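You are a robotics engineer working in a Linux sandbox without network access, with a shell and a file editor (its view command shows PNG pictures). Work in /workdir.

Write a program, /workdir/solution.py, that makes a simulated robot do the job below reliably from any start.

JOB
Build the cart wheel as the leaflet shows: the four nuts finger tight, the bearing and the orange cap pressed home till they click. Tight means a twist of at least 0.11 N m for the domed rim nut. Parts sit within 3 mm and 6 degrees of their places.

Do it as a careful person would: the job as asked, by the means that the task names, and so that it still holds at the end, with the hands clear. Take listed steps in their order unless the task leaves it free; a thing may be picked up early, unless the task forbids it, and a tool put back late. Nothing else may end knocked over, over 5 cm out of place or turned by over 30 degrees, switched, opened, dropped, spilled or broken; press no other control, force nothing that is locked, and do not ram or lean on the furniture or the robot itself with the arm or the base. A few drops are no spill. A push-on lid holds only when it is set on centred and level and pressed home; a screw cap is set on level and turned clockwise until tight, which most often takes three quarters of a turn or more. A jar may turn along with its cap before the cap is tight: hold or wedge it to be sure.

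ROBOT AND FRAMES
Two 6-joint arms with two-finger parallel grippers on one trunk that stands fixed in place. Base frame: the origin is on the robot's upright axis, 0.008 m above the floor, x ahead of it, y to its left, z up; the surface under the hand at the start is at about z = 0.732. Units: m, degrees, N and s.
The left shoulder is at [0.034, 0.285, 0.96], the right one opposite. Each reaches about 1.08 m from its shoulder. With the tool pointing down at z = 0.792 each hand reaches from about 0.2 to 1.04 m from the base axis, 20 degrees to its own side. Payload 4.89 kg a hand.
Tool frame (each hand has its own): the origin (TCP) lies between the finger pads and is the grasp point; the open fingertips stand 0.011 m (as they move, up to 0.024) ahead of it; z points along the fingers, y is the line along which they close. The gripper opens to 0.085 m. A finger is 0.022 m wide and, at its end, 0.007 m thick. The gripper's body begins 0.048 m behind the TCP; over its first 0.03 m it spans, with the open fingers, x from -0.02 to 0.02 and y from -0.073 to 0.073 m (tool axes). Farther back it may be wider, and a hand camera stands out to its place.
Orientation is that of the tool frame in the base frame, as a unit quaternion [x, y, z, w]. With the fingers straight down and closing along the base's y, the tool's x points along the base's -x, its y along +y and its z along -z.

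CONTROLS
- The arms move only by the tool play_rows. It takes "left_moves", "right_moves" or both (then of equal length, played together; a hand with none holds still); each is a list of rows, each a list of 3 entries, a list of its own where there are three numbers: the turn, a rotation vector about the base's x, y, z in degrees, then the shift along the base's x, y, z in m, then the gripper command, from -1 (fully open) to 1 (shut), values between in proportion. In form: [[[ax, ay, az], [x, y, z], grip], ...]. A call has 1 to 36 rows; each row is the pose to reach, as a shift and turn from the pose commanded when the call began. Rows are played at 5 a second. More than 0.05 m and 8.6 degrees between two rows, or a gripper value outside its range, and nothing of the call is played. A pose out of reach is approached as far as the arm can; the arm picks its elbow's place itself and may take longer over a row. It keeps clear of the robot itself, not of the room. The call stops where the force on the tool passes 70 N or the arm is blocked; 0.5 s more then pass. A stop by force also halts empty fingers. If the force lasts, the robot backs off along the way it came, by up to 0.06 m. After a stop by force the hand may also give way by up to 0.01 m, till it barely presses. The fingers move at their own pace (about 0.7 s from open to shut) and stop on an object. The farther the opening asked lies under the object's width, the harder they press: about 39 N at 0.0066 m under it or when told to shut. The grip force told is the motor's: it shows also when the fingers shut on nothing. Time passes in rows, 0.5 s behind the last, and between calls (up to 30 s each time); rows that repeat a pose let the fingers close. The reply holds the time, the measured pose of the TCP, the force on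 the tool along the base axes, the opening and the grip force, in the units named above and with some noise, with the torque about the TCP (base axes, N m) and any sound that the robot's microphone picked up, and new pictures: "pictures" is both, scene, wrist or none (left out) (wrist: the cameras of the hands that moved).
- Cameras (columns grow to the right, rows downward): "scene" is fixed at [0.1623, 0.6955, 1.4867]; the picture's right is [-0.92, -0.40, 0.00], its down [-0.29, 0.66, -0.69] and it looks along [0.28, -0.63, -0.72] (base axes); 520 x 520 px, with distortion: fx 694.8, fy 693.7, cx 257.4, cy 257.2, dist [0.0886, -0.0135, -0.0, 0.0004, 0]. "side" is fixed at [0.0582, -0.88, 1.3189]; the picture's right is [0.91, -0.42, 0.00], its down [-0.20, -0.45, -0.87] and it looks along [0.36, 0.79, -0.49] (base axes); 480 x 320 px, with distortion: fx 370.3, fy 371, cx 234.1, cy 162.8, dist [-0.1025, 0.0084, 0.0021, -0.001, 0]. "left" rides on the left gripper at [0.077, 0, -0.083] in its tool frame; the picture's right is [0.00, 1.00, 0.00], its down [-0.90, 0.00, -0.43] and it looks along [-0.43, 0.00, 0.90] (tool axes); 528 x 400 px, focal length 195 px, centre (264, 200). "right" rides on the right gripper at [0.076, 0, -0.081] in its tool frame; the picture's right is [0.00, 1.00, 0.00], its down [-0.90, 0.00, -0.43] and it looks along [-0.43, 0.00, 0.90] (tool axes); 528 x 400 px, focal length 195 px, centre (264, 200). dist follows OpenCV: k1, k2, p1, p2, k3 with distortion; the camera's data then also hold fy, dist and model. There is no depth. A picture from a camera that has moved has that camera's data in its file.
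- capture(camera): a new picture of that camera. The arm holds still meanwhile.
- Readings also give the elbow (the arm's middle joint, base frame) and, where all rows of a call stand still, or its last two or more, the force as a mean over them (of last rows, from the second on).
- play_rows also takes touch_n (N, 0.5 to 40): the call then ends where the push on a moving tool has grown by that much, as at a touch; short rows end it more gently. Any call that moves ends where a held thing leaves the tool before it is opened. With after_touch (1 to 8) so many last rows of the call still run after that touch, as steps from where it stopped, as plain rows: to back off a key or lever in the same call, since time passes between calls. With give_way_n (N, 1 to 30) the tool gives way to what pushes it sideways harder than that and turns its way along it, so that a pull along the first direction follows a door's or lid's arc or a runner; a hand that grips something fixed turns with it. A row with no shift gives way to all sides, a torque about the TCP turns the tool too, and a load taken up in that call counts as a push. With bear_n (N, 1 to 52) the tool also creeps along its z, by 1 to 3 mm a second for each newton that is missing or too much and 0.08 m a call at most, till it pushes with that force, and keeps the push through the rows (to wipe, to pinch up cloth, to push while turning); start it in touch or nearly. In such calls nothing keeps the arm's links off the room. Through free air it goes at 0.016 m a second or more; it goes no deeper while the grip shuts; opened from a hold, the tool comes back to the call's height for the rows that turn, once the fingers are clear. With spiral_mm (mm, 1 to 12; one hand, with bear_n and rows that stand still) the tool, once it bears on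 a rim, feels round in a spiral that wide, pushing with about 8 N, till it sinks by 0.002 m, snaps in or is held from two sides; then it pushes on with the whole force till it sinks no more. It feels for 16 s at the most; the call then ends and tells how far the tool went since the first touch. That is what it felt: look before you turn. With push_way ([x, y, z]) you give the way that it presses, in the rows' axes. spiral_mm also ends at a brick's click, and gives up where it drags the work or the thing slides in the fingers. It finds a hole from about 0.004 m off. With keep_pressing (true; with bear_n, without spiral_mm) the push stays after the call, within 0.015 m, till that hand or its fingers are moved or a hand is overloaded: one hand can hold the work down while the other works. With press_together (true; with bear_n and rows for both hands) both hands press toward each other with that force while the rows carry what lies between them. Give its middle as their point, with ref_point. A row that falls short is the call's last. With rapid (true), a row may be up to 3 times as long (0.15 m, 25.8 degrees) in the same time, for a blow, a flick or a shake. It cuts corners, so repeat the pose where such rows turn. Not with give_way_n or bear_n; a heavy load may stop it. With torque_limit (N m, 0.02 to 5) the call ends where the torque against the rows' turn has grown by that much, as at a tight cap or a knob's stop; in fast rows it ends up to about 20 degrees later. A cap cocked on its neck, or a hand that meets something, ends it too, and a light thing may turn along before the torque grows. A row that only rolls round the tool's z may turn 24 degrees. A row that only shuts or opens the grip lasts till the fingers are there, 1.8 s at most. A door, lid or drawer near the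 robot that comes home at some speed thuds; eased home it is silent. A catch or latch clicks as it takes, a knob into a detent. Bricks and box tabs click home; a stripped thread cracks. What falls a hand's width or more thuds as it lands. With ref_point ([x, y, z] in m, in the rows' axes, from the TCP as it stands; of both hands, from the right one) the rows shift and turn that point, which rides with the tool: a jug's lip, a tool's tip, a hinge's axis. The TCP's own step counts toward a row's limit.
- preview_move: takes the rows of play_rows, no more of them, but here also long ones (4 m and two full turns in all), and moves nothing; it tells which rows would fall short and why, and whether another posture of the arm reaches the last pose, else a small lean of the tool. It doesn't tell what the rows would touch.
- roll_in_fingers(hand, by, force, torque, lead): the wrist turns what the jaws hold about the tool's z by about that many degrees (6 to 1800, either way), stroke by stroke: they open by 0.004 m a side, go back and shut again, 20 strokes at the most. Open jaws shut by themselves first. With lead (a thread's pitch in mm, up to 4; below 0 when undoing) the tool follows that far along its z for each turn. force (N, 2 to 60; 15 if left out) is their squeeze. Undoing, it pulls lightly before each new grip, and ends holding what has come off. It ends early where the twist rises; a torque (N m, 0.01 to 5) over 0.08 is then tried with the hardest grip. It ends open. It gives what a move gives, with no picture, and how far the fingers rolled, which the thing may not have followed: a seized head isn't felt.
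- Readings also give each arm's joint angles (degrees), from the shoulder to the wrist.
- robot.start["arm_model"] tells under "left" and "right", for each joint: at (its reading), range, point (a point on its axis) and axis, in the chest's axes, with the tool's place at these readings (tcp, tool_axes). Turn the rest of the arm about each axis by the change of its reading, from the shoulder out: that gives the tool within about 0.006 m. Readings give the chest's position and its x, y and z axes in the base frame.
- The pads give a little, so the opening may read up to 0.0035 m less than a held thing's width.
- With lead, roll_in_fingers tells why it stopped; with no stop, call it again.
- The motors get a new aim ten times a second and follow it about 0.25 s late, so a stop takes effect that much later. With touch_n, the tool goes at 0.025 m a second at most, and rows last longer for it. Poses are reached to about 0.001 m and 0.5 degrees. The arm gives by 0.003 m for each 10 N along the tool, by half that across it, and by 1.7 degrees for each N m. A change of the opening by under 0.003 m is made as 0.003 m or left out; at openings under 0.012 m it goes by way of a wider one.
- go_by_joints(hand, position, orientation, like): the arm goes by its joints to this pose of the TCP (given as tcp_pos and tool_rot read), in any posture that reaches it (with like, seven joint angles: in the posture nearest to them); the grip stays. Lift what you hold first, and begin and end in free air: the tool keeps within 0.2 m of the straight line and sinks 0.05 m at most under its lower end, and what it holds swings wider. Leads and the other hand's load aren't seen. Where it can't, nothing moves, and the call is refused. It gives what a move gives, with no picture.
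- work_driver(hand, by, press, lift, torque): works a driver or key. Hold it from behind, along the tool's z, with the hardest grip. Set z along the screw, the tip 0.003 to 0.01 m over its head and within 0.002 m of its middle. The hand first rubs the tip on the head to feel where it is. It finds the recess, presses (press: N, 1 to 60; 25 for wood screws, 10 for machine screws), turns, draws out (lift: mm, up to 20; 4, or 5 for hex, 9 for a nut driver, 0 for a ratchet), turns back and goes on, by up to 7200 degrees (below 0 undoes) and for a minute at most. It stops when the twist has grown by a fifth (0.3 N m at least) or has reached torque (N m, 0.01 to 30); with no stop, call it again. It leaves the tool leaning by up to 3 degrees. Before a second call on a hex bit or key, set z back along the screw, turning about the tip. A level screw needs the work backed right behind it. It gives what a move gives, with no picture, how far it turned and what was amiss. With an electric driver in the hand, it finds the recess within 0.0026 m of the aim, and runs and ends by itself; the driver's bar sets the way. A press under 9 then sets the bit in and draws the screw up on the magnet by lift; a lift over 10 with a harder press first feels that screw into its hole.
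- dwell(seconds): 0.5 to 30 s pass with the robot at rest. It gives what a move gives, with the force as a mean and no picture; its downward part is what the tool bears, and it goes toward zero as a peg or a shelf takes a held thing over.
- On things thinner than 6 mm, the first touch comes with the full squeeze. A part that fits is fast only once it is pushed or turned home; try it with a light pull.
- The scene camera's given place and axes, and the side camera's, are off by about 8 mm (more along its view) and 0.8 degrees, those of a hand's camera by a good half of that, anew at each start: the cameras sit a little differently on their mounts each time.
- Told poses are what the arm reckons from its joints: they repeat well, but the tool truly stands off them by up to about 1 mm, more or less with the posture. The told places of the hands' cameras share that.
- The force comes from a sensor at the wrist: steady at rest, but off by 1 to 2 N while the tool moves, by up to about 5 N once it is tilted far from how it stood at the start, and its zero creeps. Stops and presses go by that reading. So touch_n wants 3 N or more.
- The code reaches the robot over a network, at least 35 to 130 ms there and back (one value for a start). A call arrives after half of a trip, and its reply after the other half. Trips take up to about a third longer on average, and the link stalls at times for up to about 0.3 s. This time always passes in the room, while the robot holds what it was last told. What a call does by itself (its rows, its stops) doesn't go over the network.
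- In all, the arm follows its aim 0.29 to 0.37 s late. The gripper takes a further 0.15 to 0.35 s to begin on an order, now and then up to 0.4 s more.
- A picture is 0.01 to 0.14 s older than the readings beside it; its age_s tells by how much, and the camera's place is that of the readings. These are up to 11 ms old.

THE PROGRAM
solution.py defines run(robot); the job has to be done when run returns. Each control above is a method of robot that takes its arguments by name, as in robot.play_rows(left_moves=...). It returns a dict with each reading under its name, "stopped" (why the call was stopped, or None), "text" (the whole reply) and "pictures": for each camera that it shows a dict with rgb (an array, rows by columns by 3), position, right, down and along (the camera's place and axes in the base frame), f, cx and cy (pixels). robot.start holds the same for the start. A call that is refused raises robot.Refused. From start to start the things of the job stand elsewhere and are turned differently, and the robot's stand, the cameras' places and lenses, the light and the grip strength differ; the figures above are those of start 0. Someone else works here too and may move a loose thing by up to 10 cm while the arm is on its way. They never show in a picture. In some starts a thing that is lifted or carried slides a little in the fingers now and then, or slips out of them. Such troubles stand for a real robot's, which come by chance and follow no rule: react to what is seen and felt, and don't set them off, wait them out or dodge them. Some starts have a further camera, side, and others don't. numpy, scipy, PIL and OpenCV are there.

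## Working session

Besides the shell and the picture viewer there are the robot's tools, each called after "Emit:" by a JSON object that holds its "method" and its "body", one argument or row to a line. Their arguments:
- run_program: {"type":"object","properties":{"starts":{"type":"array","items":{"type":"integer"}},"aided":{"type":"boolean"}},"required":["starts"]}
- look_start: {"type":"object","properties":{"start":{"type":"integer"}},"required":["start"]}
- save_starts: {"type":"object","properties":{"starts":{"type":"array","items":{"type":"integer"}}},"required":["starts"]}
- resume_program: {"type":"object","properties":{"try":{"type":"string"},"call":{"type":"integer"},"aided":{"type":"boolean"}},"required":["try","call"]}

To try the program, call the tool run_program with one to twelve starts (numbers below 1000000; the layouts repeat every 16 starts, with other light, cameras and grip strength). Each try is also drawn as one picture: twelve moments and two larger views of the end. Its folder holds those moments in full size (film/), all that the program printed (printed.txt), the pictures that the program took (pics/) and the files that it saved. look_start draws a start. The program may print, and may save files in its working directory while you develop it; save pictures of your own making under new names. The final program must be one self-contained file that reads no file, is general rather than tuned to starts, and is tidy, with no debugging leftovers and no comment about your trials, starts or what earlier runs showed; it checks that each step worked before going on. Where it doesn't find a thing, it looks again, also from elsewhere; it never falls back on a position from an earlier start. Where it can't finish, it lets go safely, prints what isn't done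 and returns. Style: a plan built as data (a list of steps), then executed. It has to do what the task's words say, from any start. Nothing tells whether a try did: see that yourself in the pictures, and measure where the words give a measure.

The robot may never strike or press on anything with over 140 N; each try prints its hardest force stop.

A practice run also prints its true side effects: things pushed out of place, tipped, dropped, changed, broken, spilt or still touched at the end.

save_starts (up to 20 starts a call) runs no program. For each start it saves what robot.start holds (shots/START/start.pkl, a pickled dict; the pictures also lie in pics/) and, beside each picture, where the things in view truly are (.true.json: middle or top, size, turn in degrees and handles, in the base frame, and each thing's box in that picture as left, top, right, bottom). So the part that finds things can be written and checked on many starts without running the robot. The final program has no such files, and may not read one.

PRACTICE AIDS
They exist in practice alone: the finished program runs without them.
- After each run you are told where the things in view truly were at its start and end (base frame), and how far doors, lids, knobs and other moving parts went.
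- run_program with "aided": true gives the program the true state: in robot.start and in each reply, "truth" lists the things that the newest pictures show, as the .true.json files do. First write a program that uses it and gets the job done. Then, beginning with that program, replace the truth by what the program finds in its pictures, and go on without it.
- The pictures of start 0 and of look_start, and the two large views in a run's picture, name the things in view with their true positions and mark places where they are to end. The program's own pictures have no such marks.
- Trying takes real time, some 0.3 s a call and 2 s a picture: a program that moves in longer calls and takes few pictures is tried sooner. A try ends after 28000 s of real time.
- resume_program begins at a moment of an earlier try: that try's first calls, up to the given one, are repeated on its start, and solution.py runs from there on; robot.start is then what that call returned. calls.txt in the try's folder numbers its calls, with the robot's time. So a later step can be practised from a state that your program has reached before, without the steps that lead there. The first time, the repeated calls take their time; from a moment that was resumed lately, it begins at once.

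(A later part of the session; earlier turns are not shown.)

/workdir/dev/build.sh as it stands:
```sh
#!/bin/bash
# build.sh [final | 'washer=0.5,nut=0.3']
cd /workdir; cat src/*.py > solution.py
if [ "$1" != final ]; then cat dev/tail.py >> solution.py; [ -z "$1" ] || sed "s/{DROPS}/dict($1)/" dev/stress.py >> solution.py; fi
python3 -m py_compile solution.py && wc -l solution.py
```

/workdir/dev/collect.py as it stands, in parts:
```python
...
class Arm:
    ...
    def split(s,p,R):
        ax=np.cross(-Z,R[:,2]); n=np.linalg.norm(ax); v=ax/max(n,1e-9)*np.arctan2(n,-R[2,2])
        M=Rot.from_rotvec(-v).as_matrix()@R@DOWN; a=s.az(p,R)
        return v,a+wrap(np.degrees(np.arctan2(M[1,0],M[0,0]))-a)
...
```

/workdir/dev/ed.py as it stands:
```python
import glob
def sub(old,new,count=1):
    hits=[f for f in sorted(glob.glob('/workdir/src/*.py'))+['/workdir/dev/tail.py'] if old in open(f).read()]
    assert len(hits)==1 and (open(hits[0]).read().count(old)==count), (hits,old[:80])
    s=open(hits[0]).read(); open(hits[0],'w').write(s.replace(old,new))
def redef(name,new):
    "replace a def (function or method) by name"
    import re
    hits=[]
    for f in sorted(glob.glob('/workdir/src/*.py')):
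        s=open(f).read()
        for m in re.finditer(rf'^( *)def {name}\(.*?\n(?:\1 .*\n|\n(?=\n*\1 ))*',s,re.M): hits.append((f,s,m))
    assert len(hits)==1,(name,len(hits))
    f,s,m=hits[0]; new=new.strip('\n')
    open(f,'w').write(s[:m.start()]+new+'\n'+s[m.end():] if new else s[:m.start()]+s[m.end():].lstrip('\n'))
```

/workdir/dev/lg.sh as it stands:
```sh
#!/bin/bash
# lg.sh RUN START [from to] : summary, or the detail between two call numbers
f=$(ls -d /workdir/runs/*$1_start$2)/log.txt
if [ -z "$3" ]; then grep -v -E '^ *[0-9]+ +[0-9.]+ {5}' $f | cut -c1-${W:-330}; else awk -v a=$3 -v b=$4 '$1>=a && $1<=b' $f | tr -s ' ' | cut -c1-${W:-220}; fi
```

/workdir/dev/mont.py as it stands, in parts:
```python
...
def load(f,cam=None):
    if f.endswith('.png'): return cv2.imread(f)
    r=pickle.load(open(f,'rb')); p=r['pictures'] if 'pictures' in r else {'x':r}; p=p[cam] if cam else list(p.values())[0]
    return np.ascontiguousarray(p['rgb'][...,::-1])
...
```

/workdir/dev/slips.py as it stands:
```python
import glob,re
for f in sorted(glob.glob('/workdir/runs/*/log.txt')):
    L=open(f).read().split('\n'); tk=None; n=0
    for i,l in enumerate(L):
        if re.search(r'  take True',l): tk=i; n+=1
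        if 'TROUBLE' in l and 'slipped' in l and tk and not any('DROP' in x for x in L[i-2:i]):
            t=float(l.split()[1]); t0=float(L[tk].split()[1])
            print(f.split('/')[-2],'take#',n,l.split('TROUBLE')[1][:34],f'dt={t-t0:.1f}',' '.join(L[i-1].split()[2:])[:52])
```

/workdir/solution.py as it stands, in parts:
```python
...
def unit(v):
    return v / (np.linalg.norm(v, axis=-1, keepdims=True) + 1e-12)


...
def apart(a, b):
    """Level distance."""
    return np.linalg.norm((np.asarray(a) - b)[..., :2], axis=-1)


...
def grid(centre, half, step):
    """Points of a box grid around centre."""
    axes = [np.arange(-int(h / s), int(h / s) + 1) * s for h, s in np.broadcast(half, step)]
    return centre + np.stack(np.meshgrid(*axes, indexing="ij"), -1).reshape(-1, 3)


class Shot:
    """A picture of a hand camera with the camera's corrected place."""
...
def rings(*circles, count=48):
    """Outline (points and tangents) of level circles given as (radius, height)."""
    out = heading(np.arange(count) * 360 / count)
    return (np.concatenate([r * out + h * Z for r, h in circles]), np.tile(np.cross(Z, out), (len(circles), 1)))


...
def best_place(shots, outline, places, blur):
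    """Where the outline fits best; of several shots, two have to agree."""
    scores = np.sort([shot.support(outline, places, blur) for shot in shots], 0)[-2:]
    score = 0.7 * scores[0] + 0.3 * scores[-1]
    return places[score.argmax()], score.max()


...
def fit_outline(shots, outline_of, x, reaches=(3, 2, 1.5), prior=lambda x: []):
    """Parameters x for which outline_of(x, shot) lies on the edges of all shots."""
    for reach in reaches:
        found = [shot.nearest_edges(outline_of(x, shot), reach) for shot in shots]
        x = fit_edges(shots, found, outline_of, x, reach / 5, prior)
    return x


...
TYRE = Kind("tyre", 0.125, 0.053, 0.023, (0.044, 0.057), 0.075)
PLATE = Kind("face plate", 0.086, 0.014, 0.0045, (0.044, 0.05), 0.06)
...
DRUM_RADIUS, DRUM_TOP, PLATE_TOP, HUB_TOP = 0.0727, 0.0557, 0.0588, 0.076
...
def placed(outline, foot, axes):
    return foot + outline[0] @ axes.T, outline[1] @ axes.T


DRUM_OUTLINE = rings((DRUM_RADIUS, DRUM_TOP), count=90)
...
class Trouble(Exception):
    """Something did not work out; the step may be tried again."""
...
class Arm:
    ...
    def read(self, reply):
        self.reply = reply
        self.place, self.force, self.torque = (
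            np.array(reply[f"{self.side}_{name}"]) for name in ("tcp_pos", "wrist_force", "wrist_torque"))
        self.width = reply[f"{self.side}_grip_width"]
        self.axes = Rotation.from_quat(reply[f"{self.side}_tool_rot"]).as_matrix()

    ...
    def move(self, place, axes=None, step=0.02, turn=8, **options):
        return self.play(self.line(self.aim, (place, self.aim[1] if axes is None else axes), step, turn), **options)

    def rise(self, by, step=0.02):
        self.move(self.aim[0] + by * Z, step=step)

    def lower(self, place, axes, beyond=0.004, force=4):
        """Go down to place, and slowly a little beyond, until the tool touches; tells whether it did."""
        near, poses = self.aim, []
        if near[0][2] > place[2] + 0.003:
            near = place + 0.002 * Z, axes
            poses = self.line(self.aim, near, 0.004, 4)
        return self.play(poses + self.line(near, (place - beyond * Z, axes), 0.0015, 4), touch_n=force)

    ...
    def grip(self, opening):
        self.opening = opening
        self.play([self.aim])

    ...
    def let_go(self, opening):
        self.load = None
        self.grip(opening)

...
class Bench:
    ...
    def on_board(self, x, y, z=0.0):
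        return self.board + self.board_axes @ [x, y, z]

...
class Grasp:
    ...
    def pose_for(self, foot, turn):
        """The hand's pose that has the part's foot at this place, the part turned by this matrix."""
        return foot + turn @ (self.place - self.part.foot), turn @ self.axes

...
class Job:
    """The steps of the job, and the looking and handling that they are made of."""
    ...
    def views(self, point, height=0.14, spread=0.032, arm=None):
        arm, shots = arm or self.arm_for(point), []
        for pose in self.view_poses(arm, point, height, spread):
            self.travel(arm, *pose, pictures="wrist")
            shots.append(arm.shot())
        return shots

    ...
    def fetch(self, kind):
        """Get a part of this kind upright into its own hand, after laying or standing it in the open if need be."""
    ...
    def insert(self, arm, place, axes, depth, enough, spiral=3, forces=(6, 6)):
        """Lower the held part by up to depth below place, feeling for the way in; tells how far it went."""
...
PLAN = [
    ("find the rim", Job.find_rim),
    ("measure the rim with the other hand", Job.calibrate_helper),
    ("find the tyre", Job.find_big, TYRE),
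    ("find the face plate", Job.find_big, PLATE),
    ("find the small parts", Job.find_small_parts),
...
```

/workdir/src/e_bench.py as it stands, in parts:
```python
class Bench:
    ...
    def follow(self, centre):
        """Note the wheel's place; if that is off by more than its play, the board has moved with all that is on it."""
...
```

Emit:
{"method": "run_program", "body": {
  "starts": [3044,3035],
  "aided": true
}}

```text
start 3044: the program ran to its end; ended at 1004 s after 500 calls; force stops 0; side effects: none; picture: runs/062_start3044/film.png
truly, at the start (base frame, m): flat-free tyre middle [0.553, 0.12, 0.778], turned 71.0 degrees; rim face plate middle [0.5, -0.388, 0.759], turned -77.0 degrees; bearing spacer tube middle [0.519, -0.607, 0.751], turned -4.0 degrees; rim washer middle [0.354, -0.018, 0.762], turned -97.0 degrees; rim washer middle [0.346, -0.079, 0.762], turned -97.0 degrees; rim washer middle [0.339, -0.141, 0.762], turned -97.0 degrees; rim washer middle [0.331, -0.202, 0.762], turned -97.0 degrees; wheel bearing middle [0.394, -0.568, 0.754], turned 93.0 degrees; hub dust cap middle [0.266, -0.49, 0.758], turned -130.0 degrees; domed rim nut middle [0.308, -0.261, 0.759], turned 87.0 degrees; domed rim nut middle [0.506, -0.536, 0.759], turned 126.0 degrees; domed rim nut middle [0.358, -0.247, 0.759], turned 100.0 degrees; domed rim nut middle [0.346, -0.415, 0.759], turned -137.0 degrees; wheel rim middle [0.468, -0.137, 0.79], turned -97.0 degrees; cart wheel kit board middle [0.468, -0.137, 0.756], turned -97.0 degrees; cart wheel leaflet middle [0.792, -0.233, 0.873], turned -101.0 degrees
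truly, at the end (base frame, m): flat-free tyre middle [0.463, -0.085, 0.781], turned -4.0 degrees; rim face plate middle [0.468, -0.137, 0.829], turned -28.0 degrees; bearing spacer tube middle [0.519, -0.607, 0.751], turned -4.0 degrees; rim washer middle [0.348, 0.034, 0.762], turned -97.0 degrees; rim washer middle [0.348, 0.035, 0.764], turned -120.0 degrees; rim washer middle [0.325, -0.149, 0.764], turned -120.0 degrees; rim washer middle [0.326, -0.15, 0.762], turned -97.0 degrees; wheel bearing middle [0.395, -0.562, 0.747], turned 93.0 degrees; hub dust cap middle [0.26, -0.438, 0.758], turned -130.0 degrees; domed rim nut middle [0.302, -0.209, 0.759], turned 87.0 degrees; domed rim nut middle [0.5, -0.487, 0.759], turned 123.0 degrees; domed rim nut middle [0.391, 0.316, 0.759], turned 69.0 degrees; domed rim nut middle [0.34, -0.363, 0.759], turned -137.0 degrees
Not done: put on the face plate; shove; measure the studs; put on washer 1; put on washer 2; put on washer 3; put on washer 4; measure the studs; screw on nut 1; screw on nut 2; screw on nut 3; screw on nut 4; measure the hub; put in the spacer tube; press in the bearing; press on the cap; take the hands clear
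145:something is in right hand's way; 220:tyre is not down on rim; 240:face plate slipped out of fingers; 262:face plate slipped out of fingers; 287:face plate does not go over studs; 345:face plate does not go over studs; 375:face plate does not go over studs; 405:face plate does not go over studs; 463:face plate does not go over studs; 493:face plate does not go over studs;

start 3035: the program ran to its end; ended at 1287 s after 671 calls; force stops 0; side effects: none; picture: runs/062_start3035/film.png
truly, at the start (base frame, m): flat-free tyre middle [0.395, 0.259, 0.775], turned -1.0 degrees; rim face plate middle [0.553, -0.278, 0.756], turned -64.0 degrees; bearing spacer tube middle [0.342, -0.391, 0.77], turned -157.0 degrees; rim washer middle [0.33, 0.052, 0.759], turned -84.0 degrees; rim washer middle [0.336, -0.01, 0.759], turned -84.0 degrees; rim washer middle [0.342, -0.071, 0.759], turned -84.0 degrees; rim washer middle [0.348, -0.133, 0.759], turned -84.0 degrees; wheel bearing middle [0.653, -0.493, 0.743], turned -131.0 degrees; hub dust cap middle [0.496, -0.493, 0.743], turned -82.0 degrees; domed rim nut middle [0.393, -0.178, 0.755], turned 173.0 degrees; domed rim nut middle [0.596, -0.432, 0.755], turned -176.0 degrees; domed rim nut middle [0.338, -0.172, 0.755], turned 28.0 degrees; domed rim nut middle [0.419, -0.341, 0.755], turned -69.0 degrees; wheel rim middle [0.468, -0.04, 0.787], turned -84.0 degrees; cart wheel kit board middle [0.468, -0.04, 0.753], turned -84.0 degrees; cart wheel leaflet middle [0.802, -0.041, 0.869], turned -72.0 degrees
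truly, at the end (base frame, m): flat-free tyre middle [0.471, -0.033, 0.778], turned -84.0 degrees; rim face plate middle [0.472, -0.034, 0.812], turned -86.0 degrees; bearing spacer tube middle [0.472, -0.034, 0.792], turned -149.0 degrees; rim washer middle [0.437, -0.075, 0.809], turned -25.0 degrees; rim washer middle [0.43, 0.0, 0.809], turned -94.0 degrees; rim washer middle [0.507, 0.007, 0.809], turned -49.0 degrees; rim washer middle [0.513, -0.069, 0.809], turned -160.0 degrees; wheel bearing middle [0.471, -0.034, 0.82], turned -115.0 degrees; hub dust cap middle [0.471, -0.034, 0.826], turned -112.0 degrees; domed rim nut middle [0.513, -0.069, 0.818], turned -6.0 degrees; domed rim nut middle [0.43, 0.0, 0.818], turned 5.0 degrees; domed rim nut middle [0.506, 0.007, 0.818], turned 2.0 degrees; domed rim nut middle [0.437, -0.076, 0.818], turned -4.0 degrees
The wheel is built.
144:something is in right hand's way;
```

```bash
cd /workdir && cp dev/final_055.py solution.py; for r in runs/062*; do grep -h -E "move<travel.*force on|TROUBLE|  measure_studs|lower<put_down" $r/log.txt | head -9 | sed -E 's/Tz=\S+//; s/the force on the tool changed.*/TOUCH/' | tr -s ' ' | cut -c1-120; echo; done
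```

```text
 143 230.4 move<travel r 8 [-61.9 247. 77.5] F [0. 1. 1.] w=14.8/48 held[ 2. -0.2 -1.5] tilt=94 TOUCH
 144 231.4 TROUBLE clear_tyre_seat something is in the right hand's way
 149 240.6 lower<put_down r 10 [-124.5 395.1 25.3] F [0. 0. 1.] w=14.8/47 held[ 2.5 0. -0.8] tilt=94 TOUCH
 219 369.5 measure_studs [466.9 -40.2 748.6] 50.8 err [-0.1 -0.2 -0.4] -0.2
 246 418.3 measure_studs [470.4 -33.8 748.6] 50.1 err [-0.6 0.2 -0.4] -0.9
 338 585.7 measure_studs [470.4 -33.6 748.6] 50.2 err [-0.6 0.4 -0.4] -0.8
 353 614.7 lower<put_down r 10 [-117.1 -166.3 22.4] F [2. 2. 2.] w=14.8/48 held[-0.2 -0.8 0.1] tilt=18 TOUCH
 421 759.7 lower<put_down r 10 [ -33.8 -315.7 23.6] F [2. 2. 2.] w=14.8/48 held[-0.3 0.3 0.4] tilt=18 TOUCH
 488 899.4 lower<put_down r 10 [ 84.7 -405.7 22.8] F [1. 1. 4.] w=14.8/47 held[-0.1 -0.4 0.3] tilt=18 TOUCH

 144 218.6 move<travel r 9 [-29.8 270.4 76.9] F [-0. -1. 2.] w=14.8/23 held[-0.6 0.4 -0.7] tilt=90 TOUCH
 145 219.5 TROUBLE clear_tyre_seat something is in the right hand's way
 150 227.9 lower<put_down r 10 [-119.8 389.8 24.3] F [ 0. -0. 2.] w=14.8/22 held[-0.1 0.8 -1.3] tilt=90 TOUCH
 220 351.3 TROUBLE fit_tyre the tyre is not down on the rim
 228 370.9 measure_studs [ 467.8 -137.3 751.8] 38.1 err [-0.2 -0.3 -0.2] 0.1
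 240 389.9 TROUBLE fit_plate the face plate slipped out of the fingers
 250 405.1 measure_studs [ 467.9 -138. 751.8] 38.0 err [-0.1 -0. -0.2] -0.0
 262 424.6 TROUBLE fit_plate the face plate slipped out of the fingers
 272 440.5 measure_studs [ 470.4 -132.6 751.8] 82.9 err [ 7.4 -47.6 -0.2] 44.9
```

```bash
cd /workdir; f(){ dev/lg.sh $@ | grep -v -E "preview|PIC|survey|STEP" | sed -E 's/Tz=\S+//; s/the force on the tool changed.*/TOUCH/; s/the (right|left) tool went since the first touch//; s/dyaw=\S+//' | cut -d' ' -f2,4- | cut -c1-125; }; f 062 3044 216 223 | grep feel_h | grep -v "<"; f 062 3044 232 268
```

```text
218 feel_height 64.0
220 feel_height 55.0
222 feel_height 55.5
232 find_big <plate [ 8. -187. 0.] lean=0 s=0.71 err=[ 0. -0.3 -0.2]  tilt=0>
233 choose_grasp rough=False lean=0 roll=-28 open=60
234 glide<travel r 8 [ 8. -187.1 71.8] F [-0. 0. 1.]  w=60.1/0 
235 move<travel r 5 [ 8. -186.8 49.2] F [-0. 0. 1.]  w=60.1/0 
236 lower<close_on r 8 [ 7.8 -187.4 25.5] F [-0. -1. 0.]  w=60.1/0 
237 grip<close_on r 1 [ 8. -187.1 25.6] F [-2. 0. -0.]  w=46.3/36 
238 move<rise r 3 [ 7.3 -187.8 32.2] F [ 0. -1. -8.]  w=46.3/36 
238 take True 46.3
240 glide<travel r 14 [ 6.4 -170.1 95.4] F [ 0. -0. 1.]  w=15.6/2 held[-30.4 -19.8 69.4] tilt=0 the held thing left the tool;
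240 TROUBLE fit_plate the face plate slipped out of the fingers
241 grip<let_go r 1 [ 6.7 -170.1 95.2] F [ 0. -0. 1.]  w=60.8/0 
242 move<rise r 2 [ 6.6 -170.2 115.5] F [ 0. -0. -0.]  w=60.8/0 
246 find_big <plate [ 24. -202. 0.] lean=0 s=0.80 err=[-0.1 -0.1 -0.2]  tilt=0>
250 measure_studs [ 467.9 -138. 751.8] 38.0 err [-0.1 -0. -0.2] -0.0
254 find_big <plate [ 24. -203. 0.] lean=0 s=0.81 err=[ 0. -0.3 -0.2]  tilt=0>
255 choose_grasp rough=False lean=0 roll=-2 open=60
256 glide<travel r 5 [ 23.2 -202.2 71.4] F [ 0. -1. 0.]  w=60.8/0 
257 move<travel r 5 [ 24.1 -202.3 49.1] F [0. 0. 0.]  w=60.8/0 
258 lower<close_on r 8 [ 24.5 -202.2 25.3] F [-0. -0. 1.]  w=60.8/0 
259 grip<close_on r 1 [ 24.3 -202.5 25.4] F [-0. -0. 0.]  w=48.1/36 
260 move<rise r 3 [ 24. -202.8 32.4] F [-0. -1. -4.]  w=48.1/36 
260 take True 48.1
262 glide<travel r 15 [ 12.5 -100.3 121. ] F [-1. 0. -0.]  w=0.0/18 held[ 13.3 -59.3 95. ] tilt=0 the held thing left the too
262 TROUBLE fit_plate the face plate slipped out of the fingers
263 grip<let_go r 1 [ 12.5 -100.4 120.9] F [-1. -0. -0.]  w=59.5/0 
264 move<rise r 2 [ 12.4 -100.7 141.6] F [ 0. -0. -0.]  w=59.5/0 
268 find_big <plate [ 28. -159. 0.] lean=0 s=0.83 err=[-0.5 0. -0.2]  tilt=0>
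```

```bash
cd /workdir && python3 - <<'EOF'
import pickle,numpy as np
last={}
try:
    with open(f'runs/062_start3044/shots.pkl','rb') as h:
        while True:
            n,pic,_,_,truth,b=pickle.load(h)
            if n>290: break
            for t in truth or []:
                k=t['name'].split()[-1]
                if k in ('plate','rim','tyre'):
                    c=np.array(t['centre'])
                    if k in last and np.linalg.norm(c-last[k][1])>0.002: print(k,last[k][0],n,np.round((c-last[k][1])*1e3),t['tilt'])
                    last[k]=(n,c)
except EOFError: pass
EOF
f(){ dev/lg.sh $@ | grep -v -E "preview|PIC|survey|STEP" | sed -E 's/Tz=\S+//; s/the force on the tool changed.*/TOUCH/; s/the (right|left) tool went since the first touch//; s/dyaw=\S+//' | cut -d' ' -f2,4- | cut -c1-110; }; f 062 3044 208 214; grep -n "def obstacles" -B1 -A3 src/e_bench.py | head -3; python3 dev/slips.py 2>/dev/null | grep -i plate | tail -8 | cut -c1-150
```

```text
plate 127 128 [-47.  64.   0.] 0
tyre 202 226 [ -85. -256.    3.] 0
tyre 232 244 [ 1. -2.  0.] 0
plate 232 244 [ 14. -17.   0.] 0
tyre 254 266 [-6. 52.  0.] 0
plate 254 266 [10. 42.  0.] 0
rim 254 266 [-5. 53.  0.] 0
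208 move<rise l 6 [ 13.6 175.2 82.8] F [-1. 0. -6.]  w=49.9/35 held[ 0.1 -0.1 -0.4] tilt=0 
210 glide<travel l 13 [-98.7 14.7 107.8] F [ 0. 0. -5.]  w=49.9/35 held[-0.6 -0.5 0.5] tilt=1 
211 lower<insert l 7 [-99.3 14. 96.5] F [-0. -0. -5.]  w=49.9/35 held[ 0.2 -0.2 -0.1] tilt=0 
212 lower<insert l 8 [-98.9 14. 83.1] F [ 2. 0. -7.]  w=49.9/36 held[ 0.2 -0.4 0.1] tilt=0 TOUCH
212 insert 17.1 of 20.0
213 grip<let_go l 1 [-98.4 13.3 84.2] F [0. 0. 0.]  w=62.4/0 
214 move<rise l 3 [-98.8 13.6 124.1] F [ 0. 0. -0.]  w=62.4/0 
96-
97:    def obstacles(self, but=None):
98-        """Rounded blocks in the board's frame: x, y, half length, half width, rounding, top."""
053_start171 take# 9  fit_plate the face plate slipped  dt=2.5 glide<travel r 16 [-12.5 115.1 122. ] F [ 0. 0. -1.]
053_start171 take# 11  fit_plate the face plate slipped  dt=1.9 glide<travel r 10 [ -0. 270.2 53. ] F [-0. 0. -1.] T
053_start171 take# 30  fit_plate the face plate slipped  dt=4.9 glide<travel r 25 [ 0.9 4.4 122.1] F [-0. -1. -1.] T
053_start175 take# 8  fit_plate the face plate slipped  dt=1.5 glide<travel r 15 [ 23.5 -225.1 93.8] F [ 0. -0. 0.]
053_start178 take# 8  fit_plate the face plate slipped  dt=2.0 glide<travel r 9 [ 30.7 -269.7 38.7] F [ 2. -0. 1.] 
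061_start171 take# 5  fit_plate the face plate slipped  dt=5.6 lower<insert r 7 [ -3.6 -5.6 103.7] F [-10. -20. 6.]
062_start3044 take# 5  fit_plate the face plate slipped  dt=1.3 glide<travel r 14 [ 6.4 -170.1 95.4] F [ 0. -0. 1.] 
062_start3044 take# 6  fit_plate the face plate slipped  dt=2.1 glide<travel r 15 [ 12.5 -100.3 121. ] F [-1. 0. -0.
```

```bash
cd /workdir && python3 - <<'EOF'
import sys; sys.path.insert(0,'dev')
from ed import sub, redef
sub('''                arm.grip(arm.width - 0.003)
''','''                arm.grip(arm.width - 0.003)
            if part.kind is PLATE and not self.bench.raised(part):
                self.draw_out(arm, part)
''')
sub('''    def take(self, arm, part):
''','''    def draw_out(self, arm, plate):
        """Draw the gripped plate along the board till its edge is no longer under the tyre."""
        outward = (plate.foot - self.bench.centre) * [1, 1, 0]
        missing = TYRE.radius + PLATE.radius + 0.015 - np.linalg.norm(outward)
        if missing > 0:
            arm.move(arm.aim[0] + missing * unit(outward), step=0.003)

    def take(self, arm, part):
''')
sub('''        if plate and plate.foot[2] > bench.board[2] + 0.005:
''','''        if plate and bench.raised(plate):
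''')
sub('''    def was_blocked(self, point, within):
''','''    def raised(self, part):
        return part.foot[2] > self.board[2] + 0.005

    def was_blocked(self, point, within):
''')
redef('measure_wheel','''
    def measure_wheel(self):
        """Look at the wheel again, as it has some play on the board and the board may have moved."""
        bench = self.bench
        edge = rings((PLATE.radius, PLATE_TOP), count=90) if PLATE in bench.fitted else DRUM_OUTLINE
        for _ in range(3):
            before = bench.centre
            shots = self.views(before + PLATE_TOP * Z, 0.17, 0.04, self.fitter)
            centre, score = best_place(shots, edge, grid(before, (0.07, 0.07, 0), 0.0014), 1.5)
            if score > 0.25:
                bench.follow(fit_outline(shots, lambda x, _: placed(edge, x, np.eye(3)), centre))
                if apart(bench.centre, before) < 0.015:
                    return shots
        raise Trouble("the wheel is not where it was")
''')
EOF
dev/build.sh final && cp solution.py /tmp/cand.py && cp dev/final_055.py solution.py && timeout 500 python3 - <<'EOF'
import sys,glob,pickle,re,time; sys.path.insert(0,'/tmp')
from cand import *
res=[]
for d in sorted(glob.glob('runs/05[3-6]*')+glob.glob('runs/06*')):
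    try: L=open(d+'/log.txt').read().split('\n')
    except: continue
    want={}; step=''
    for l in L:
        if 'STEP' in l: step=l.split('STEP')[1].split()[0]
        elif '  measure_studs' in l: want[int(l.split()[0])]=step
    buf=[]
    try:
        with open(d+'/shots.pkl','rb') as h:
            while True:
                r=pickle.load(h); buf=(buf+[r])[-3:]
                if r[0] in want and r[4]:
                    shots=[]
                    for n,pic,m,w,_,_ in buf:
                        pic=dict(pic); pic['rgb']=cv2.imdecode(pic['rgb'],1); shots.append(Shot(pic,m,w))
                    drum=want[r[0]]=='fit_plate'
                    t=[t for t in r[4] if t['name'].endswith('wheel rim' if drum else 'plate')]
                    if not t: continue
                    edge=DRUM_OUTLINE if drum else rings((PLATE.radius, PLATE_TOP), count=90)
                    c,s=best_place(shots,edge,grid(r[5][0],(0.07,0.07,0),0.0014),1.5)
                    c=fit_outline(shots,lambda x,_:placed(edge,x,np.eye(3)),c)
                    res.append((round(float(apart(c,t[0]['centre']))*1e3,1),round(float(s),2),d[5:],r[0],round(float(apart(r[5][0],t[0]['centre']))*1e3)))
    except EOFError: pass
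print(len(res),'worst',sorted(res)[-4:],'lowest',sorted(res,key=lambda r:r[1])[:3],'far',[r for r in res if r[4]>8][:4])
EOF
cat > dev/exp_under.py <<'EOF'

def _shift(job):
    arm = job.fitter; g = job.fetch(PLATE)
    place, axes = g.pose_for(job.bench.on_board(0.03, -0.177), np.eye(3))
    arm.move(place + 0.007 * Z, axes, step=0.005); arm.lower(place, axes); arm.let_go(0.06); arm.rise(0.05)
    job.bench.loose.append(g.part)
Job._shift = _shift
PLAN[:] = [*PLAN[:6], ("shift", Job._shift), *PLAN[6:9]]
EOF
dev/build.sh && cat dev/exp_under.py >> solution.py
```

```text
1693 solution.py
93 worst [(1.1, 0.85, '060_start3020', 268, 1), (1.2, 0.84, '060_start3020', 180, 1), (1.2, 0.85, '062_start3044', 314, 48), (48.7, 0.31, '061_start171', 215, 11)] lowest [(48.7, 0.31, '061_start171', 215, 11), (0.7, 0.76, '053_start179', 363, 0), (0.6, 0.77, '053_start173', 180, 1)] far [(48.7, 0.31, '061_start171', 215, 11), (0.2, 0.82, '061_start171', 260, 14), (1.0, 0.82, '062_start3044', 272, 53), (1.2, 0.85, '062_start3044', 314, 48)]
1776 solution.py
```

Emit:
{"method": "run_program", "body": {
  "starts": [3038],
  "aided": true
}}

```text
start 3038: the program ran to its end; ended at 378 s after 225 calls; force stops 0; side effects: none; picture: runs/063_start3038/film.png
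truly, at the start (base frame, m): flat-free tyre middle [0.496, 0.259, 0.776], turned 14.0 degrees; rim face plate middle [0.672, -0.257, 0.757], turned -64.0 degrees; bearing spacer tube middle [0.552, -0.489, 0.759], turned 169.0 degrees; rim washer middle [0.444, 0.069, 0.76], turned -84.0 degrees; rim washer middle [0.451, 0.008, 0.76], turned -84.0 degrees; rim washer middle [0.458, -0.054, 0.76], turned -84.0 degrees; rim washer middle [0.465, -0.115, 0.76], turned -84.0 degrees; wheel bearing middle [0.647, -0.413, 0.756], turned -94.0 degrees; hub dust cap middle [0.519, -0.281, 0.756], turned 104.0 degrees; domed rim nut middle [0.527, -0.164, 0.756], turned 125.0 degrees; domed rim nut middle [0.541, -0.34, 0.756], turned 105.0 degrees; domed rim nut middle [0.483, -0.233, 0.758], turned -58.0 degrees; domed rim nut middle [0.466, -0.398, 0.756], turned -33.0 degrees; wheel rim middle [0.583, -0.021, 0.788], turned -84.0 degrees; cart wheel kit board middle [0.583, -0.021, 0.754], turned -84.0 degrees; cart wheel leaflet middle [0.903, 0.054, 0.871], turned -73.0 degrees
truly, at the end (base frame, m): flat-free tyre middle [0.583, -0.021, 0.779], turned -61.0 degrees; rim face plate middle [0.583, -0.02, 0.813], turned -84.0 degrees; bearing spacer tube middle [0.552, -0.489, 0.759], turned 169.0 degrees; rim washer middle [0.444, 0.069, 0.76], turned -84.0 degrees; rim washer middle [0.445, 0.07, 0.762], turned -106.0 degrees; rim washer middle [0.464, -0.116, 0.762], turned -106.0 degrees; rim washer middle [0.465, -0.115, 0.76], turned -84.0 degrees; wheel bearing middle [0.647, -0.413, 0.756], turned -94.0 degrees; hub dust cap middle [0.519, -0.281, 0.756], turned 104.0 degrees; domed rim nut middle [0.538, -0.207, 0.756], turned -178.0 degrees; domed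 rim nut middle [0.541, -0.34, 0.756], turned 105.0 degrees; domed rim nut middle [0.483, -0.233, 0.758], turned -58.0 degrees; domed rim nut middle [0.466, -0.398, 0.756], turned -33.0 degrees; wheel rim middle [0.583, -0.021, 0.788], turned -84.0 degrees; cart wheel kit board middle [0.583, -0.021, 0.754], turned -84.0 degrees; cart wheel leaflet middle [0.903, 0.054, 0.871], turned -73.0 degrees
The wheel is built.
```

```bash
cd /workdir && cp dev/final_055.py solution.py; n=$(grep -n "STEP fit_plate" runs/063*/log.txt | head -1 | cut -d: -f1); tail -n +$n runs/063*/log.txt | grep -v -E "preview|PIC|survey|STEP" | sed -E 's/Tz=\S+//; s/the force on the tool changed.*/TOUCH/; s/dyaw=\S+//' | tr -s ' ' | cut -d' ' -f2,4- | cut -c1-110 | sed -n '2p;7,16p'
```

```text
208 find_big <plate [ 30. -177. 0.] lean=0 s=0.64 err=[ 0.5 -0.5 0.2] tilt=0>
213 grip<close_on r 1 [ 29.5 -176.7 26.1] F [-0. 0. 1.] w=47.9/41 
214 move<draw_out r 16 [ 37.4 -222.6 25.7] F [-1. 1. 0.] w=47.9/41 
215 move<rise r 3 [ 37.3 -222.7 35.2] F [-0. 1. -3.] w=47.9/42 
215 take True 47.9
217 glide<travel r 15 [ -1.1 0.2 110.3] F [-0. 0. -2.] w=47.9/41 held[ 1. -0.7 -0.4] tilt=0 
218 lower<insert r 7 [ 0.1 0.3 97.5] F [-0. 0. -2.] w=47.9/41 held[ 0.3 -0.1 -0.2] tilt=1 
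219 lower<insert r 8 [ 0.5 0.3 81.5] F [-0. 0. -3.] w=47.9/41 held[ 0.4 -0.5 -0.2] tilt=0 TOUCH
219 insert 20.4 of 20.3
220 grip<let_go r 1 [ 0.5 0.3 81.5] F [-0. 0. 0.] w=60.5/0 
221 move<rise r 3 [ 0.1 0.4 121.5] F [-0. 1. 0.] w=60.5/0 
```

```bash
cd /workdir && python3 - <<'EOF'
import sys; sys.path.insert(0,'dev')
from ed import sub
sub("            if score > 0.25:\n","            if score > 0.45:\n")
EOF
dev/build.sh final && cp solution.py dev/final_064.py; awk 'length>120' solution.py | wc -l; grep -n -E "truth|open\(|pickle" solution.py; python3 -m pyflakes solution.py 2>&1 | head -3
```

```text
1693 solution.py
0
python3.13: No module named pyflakes
```

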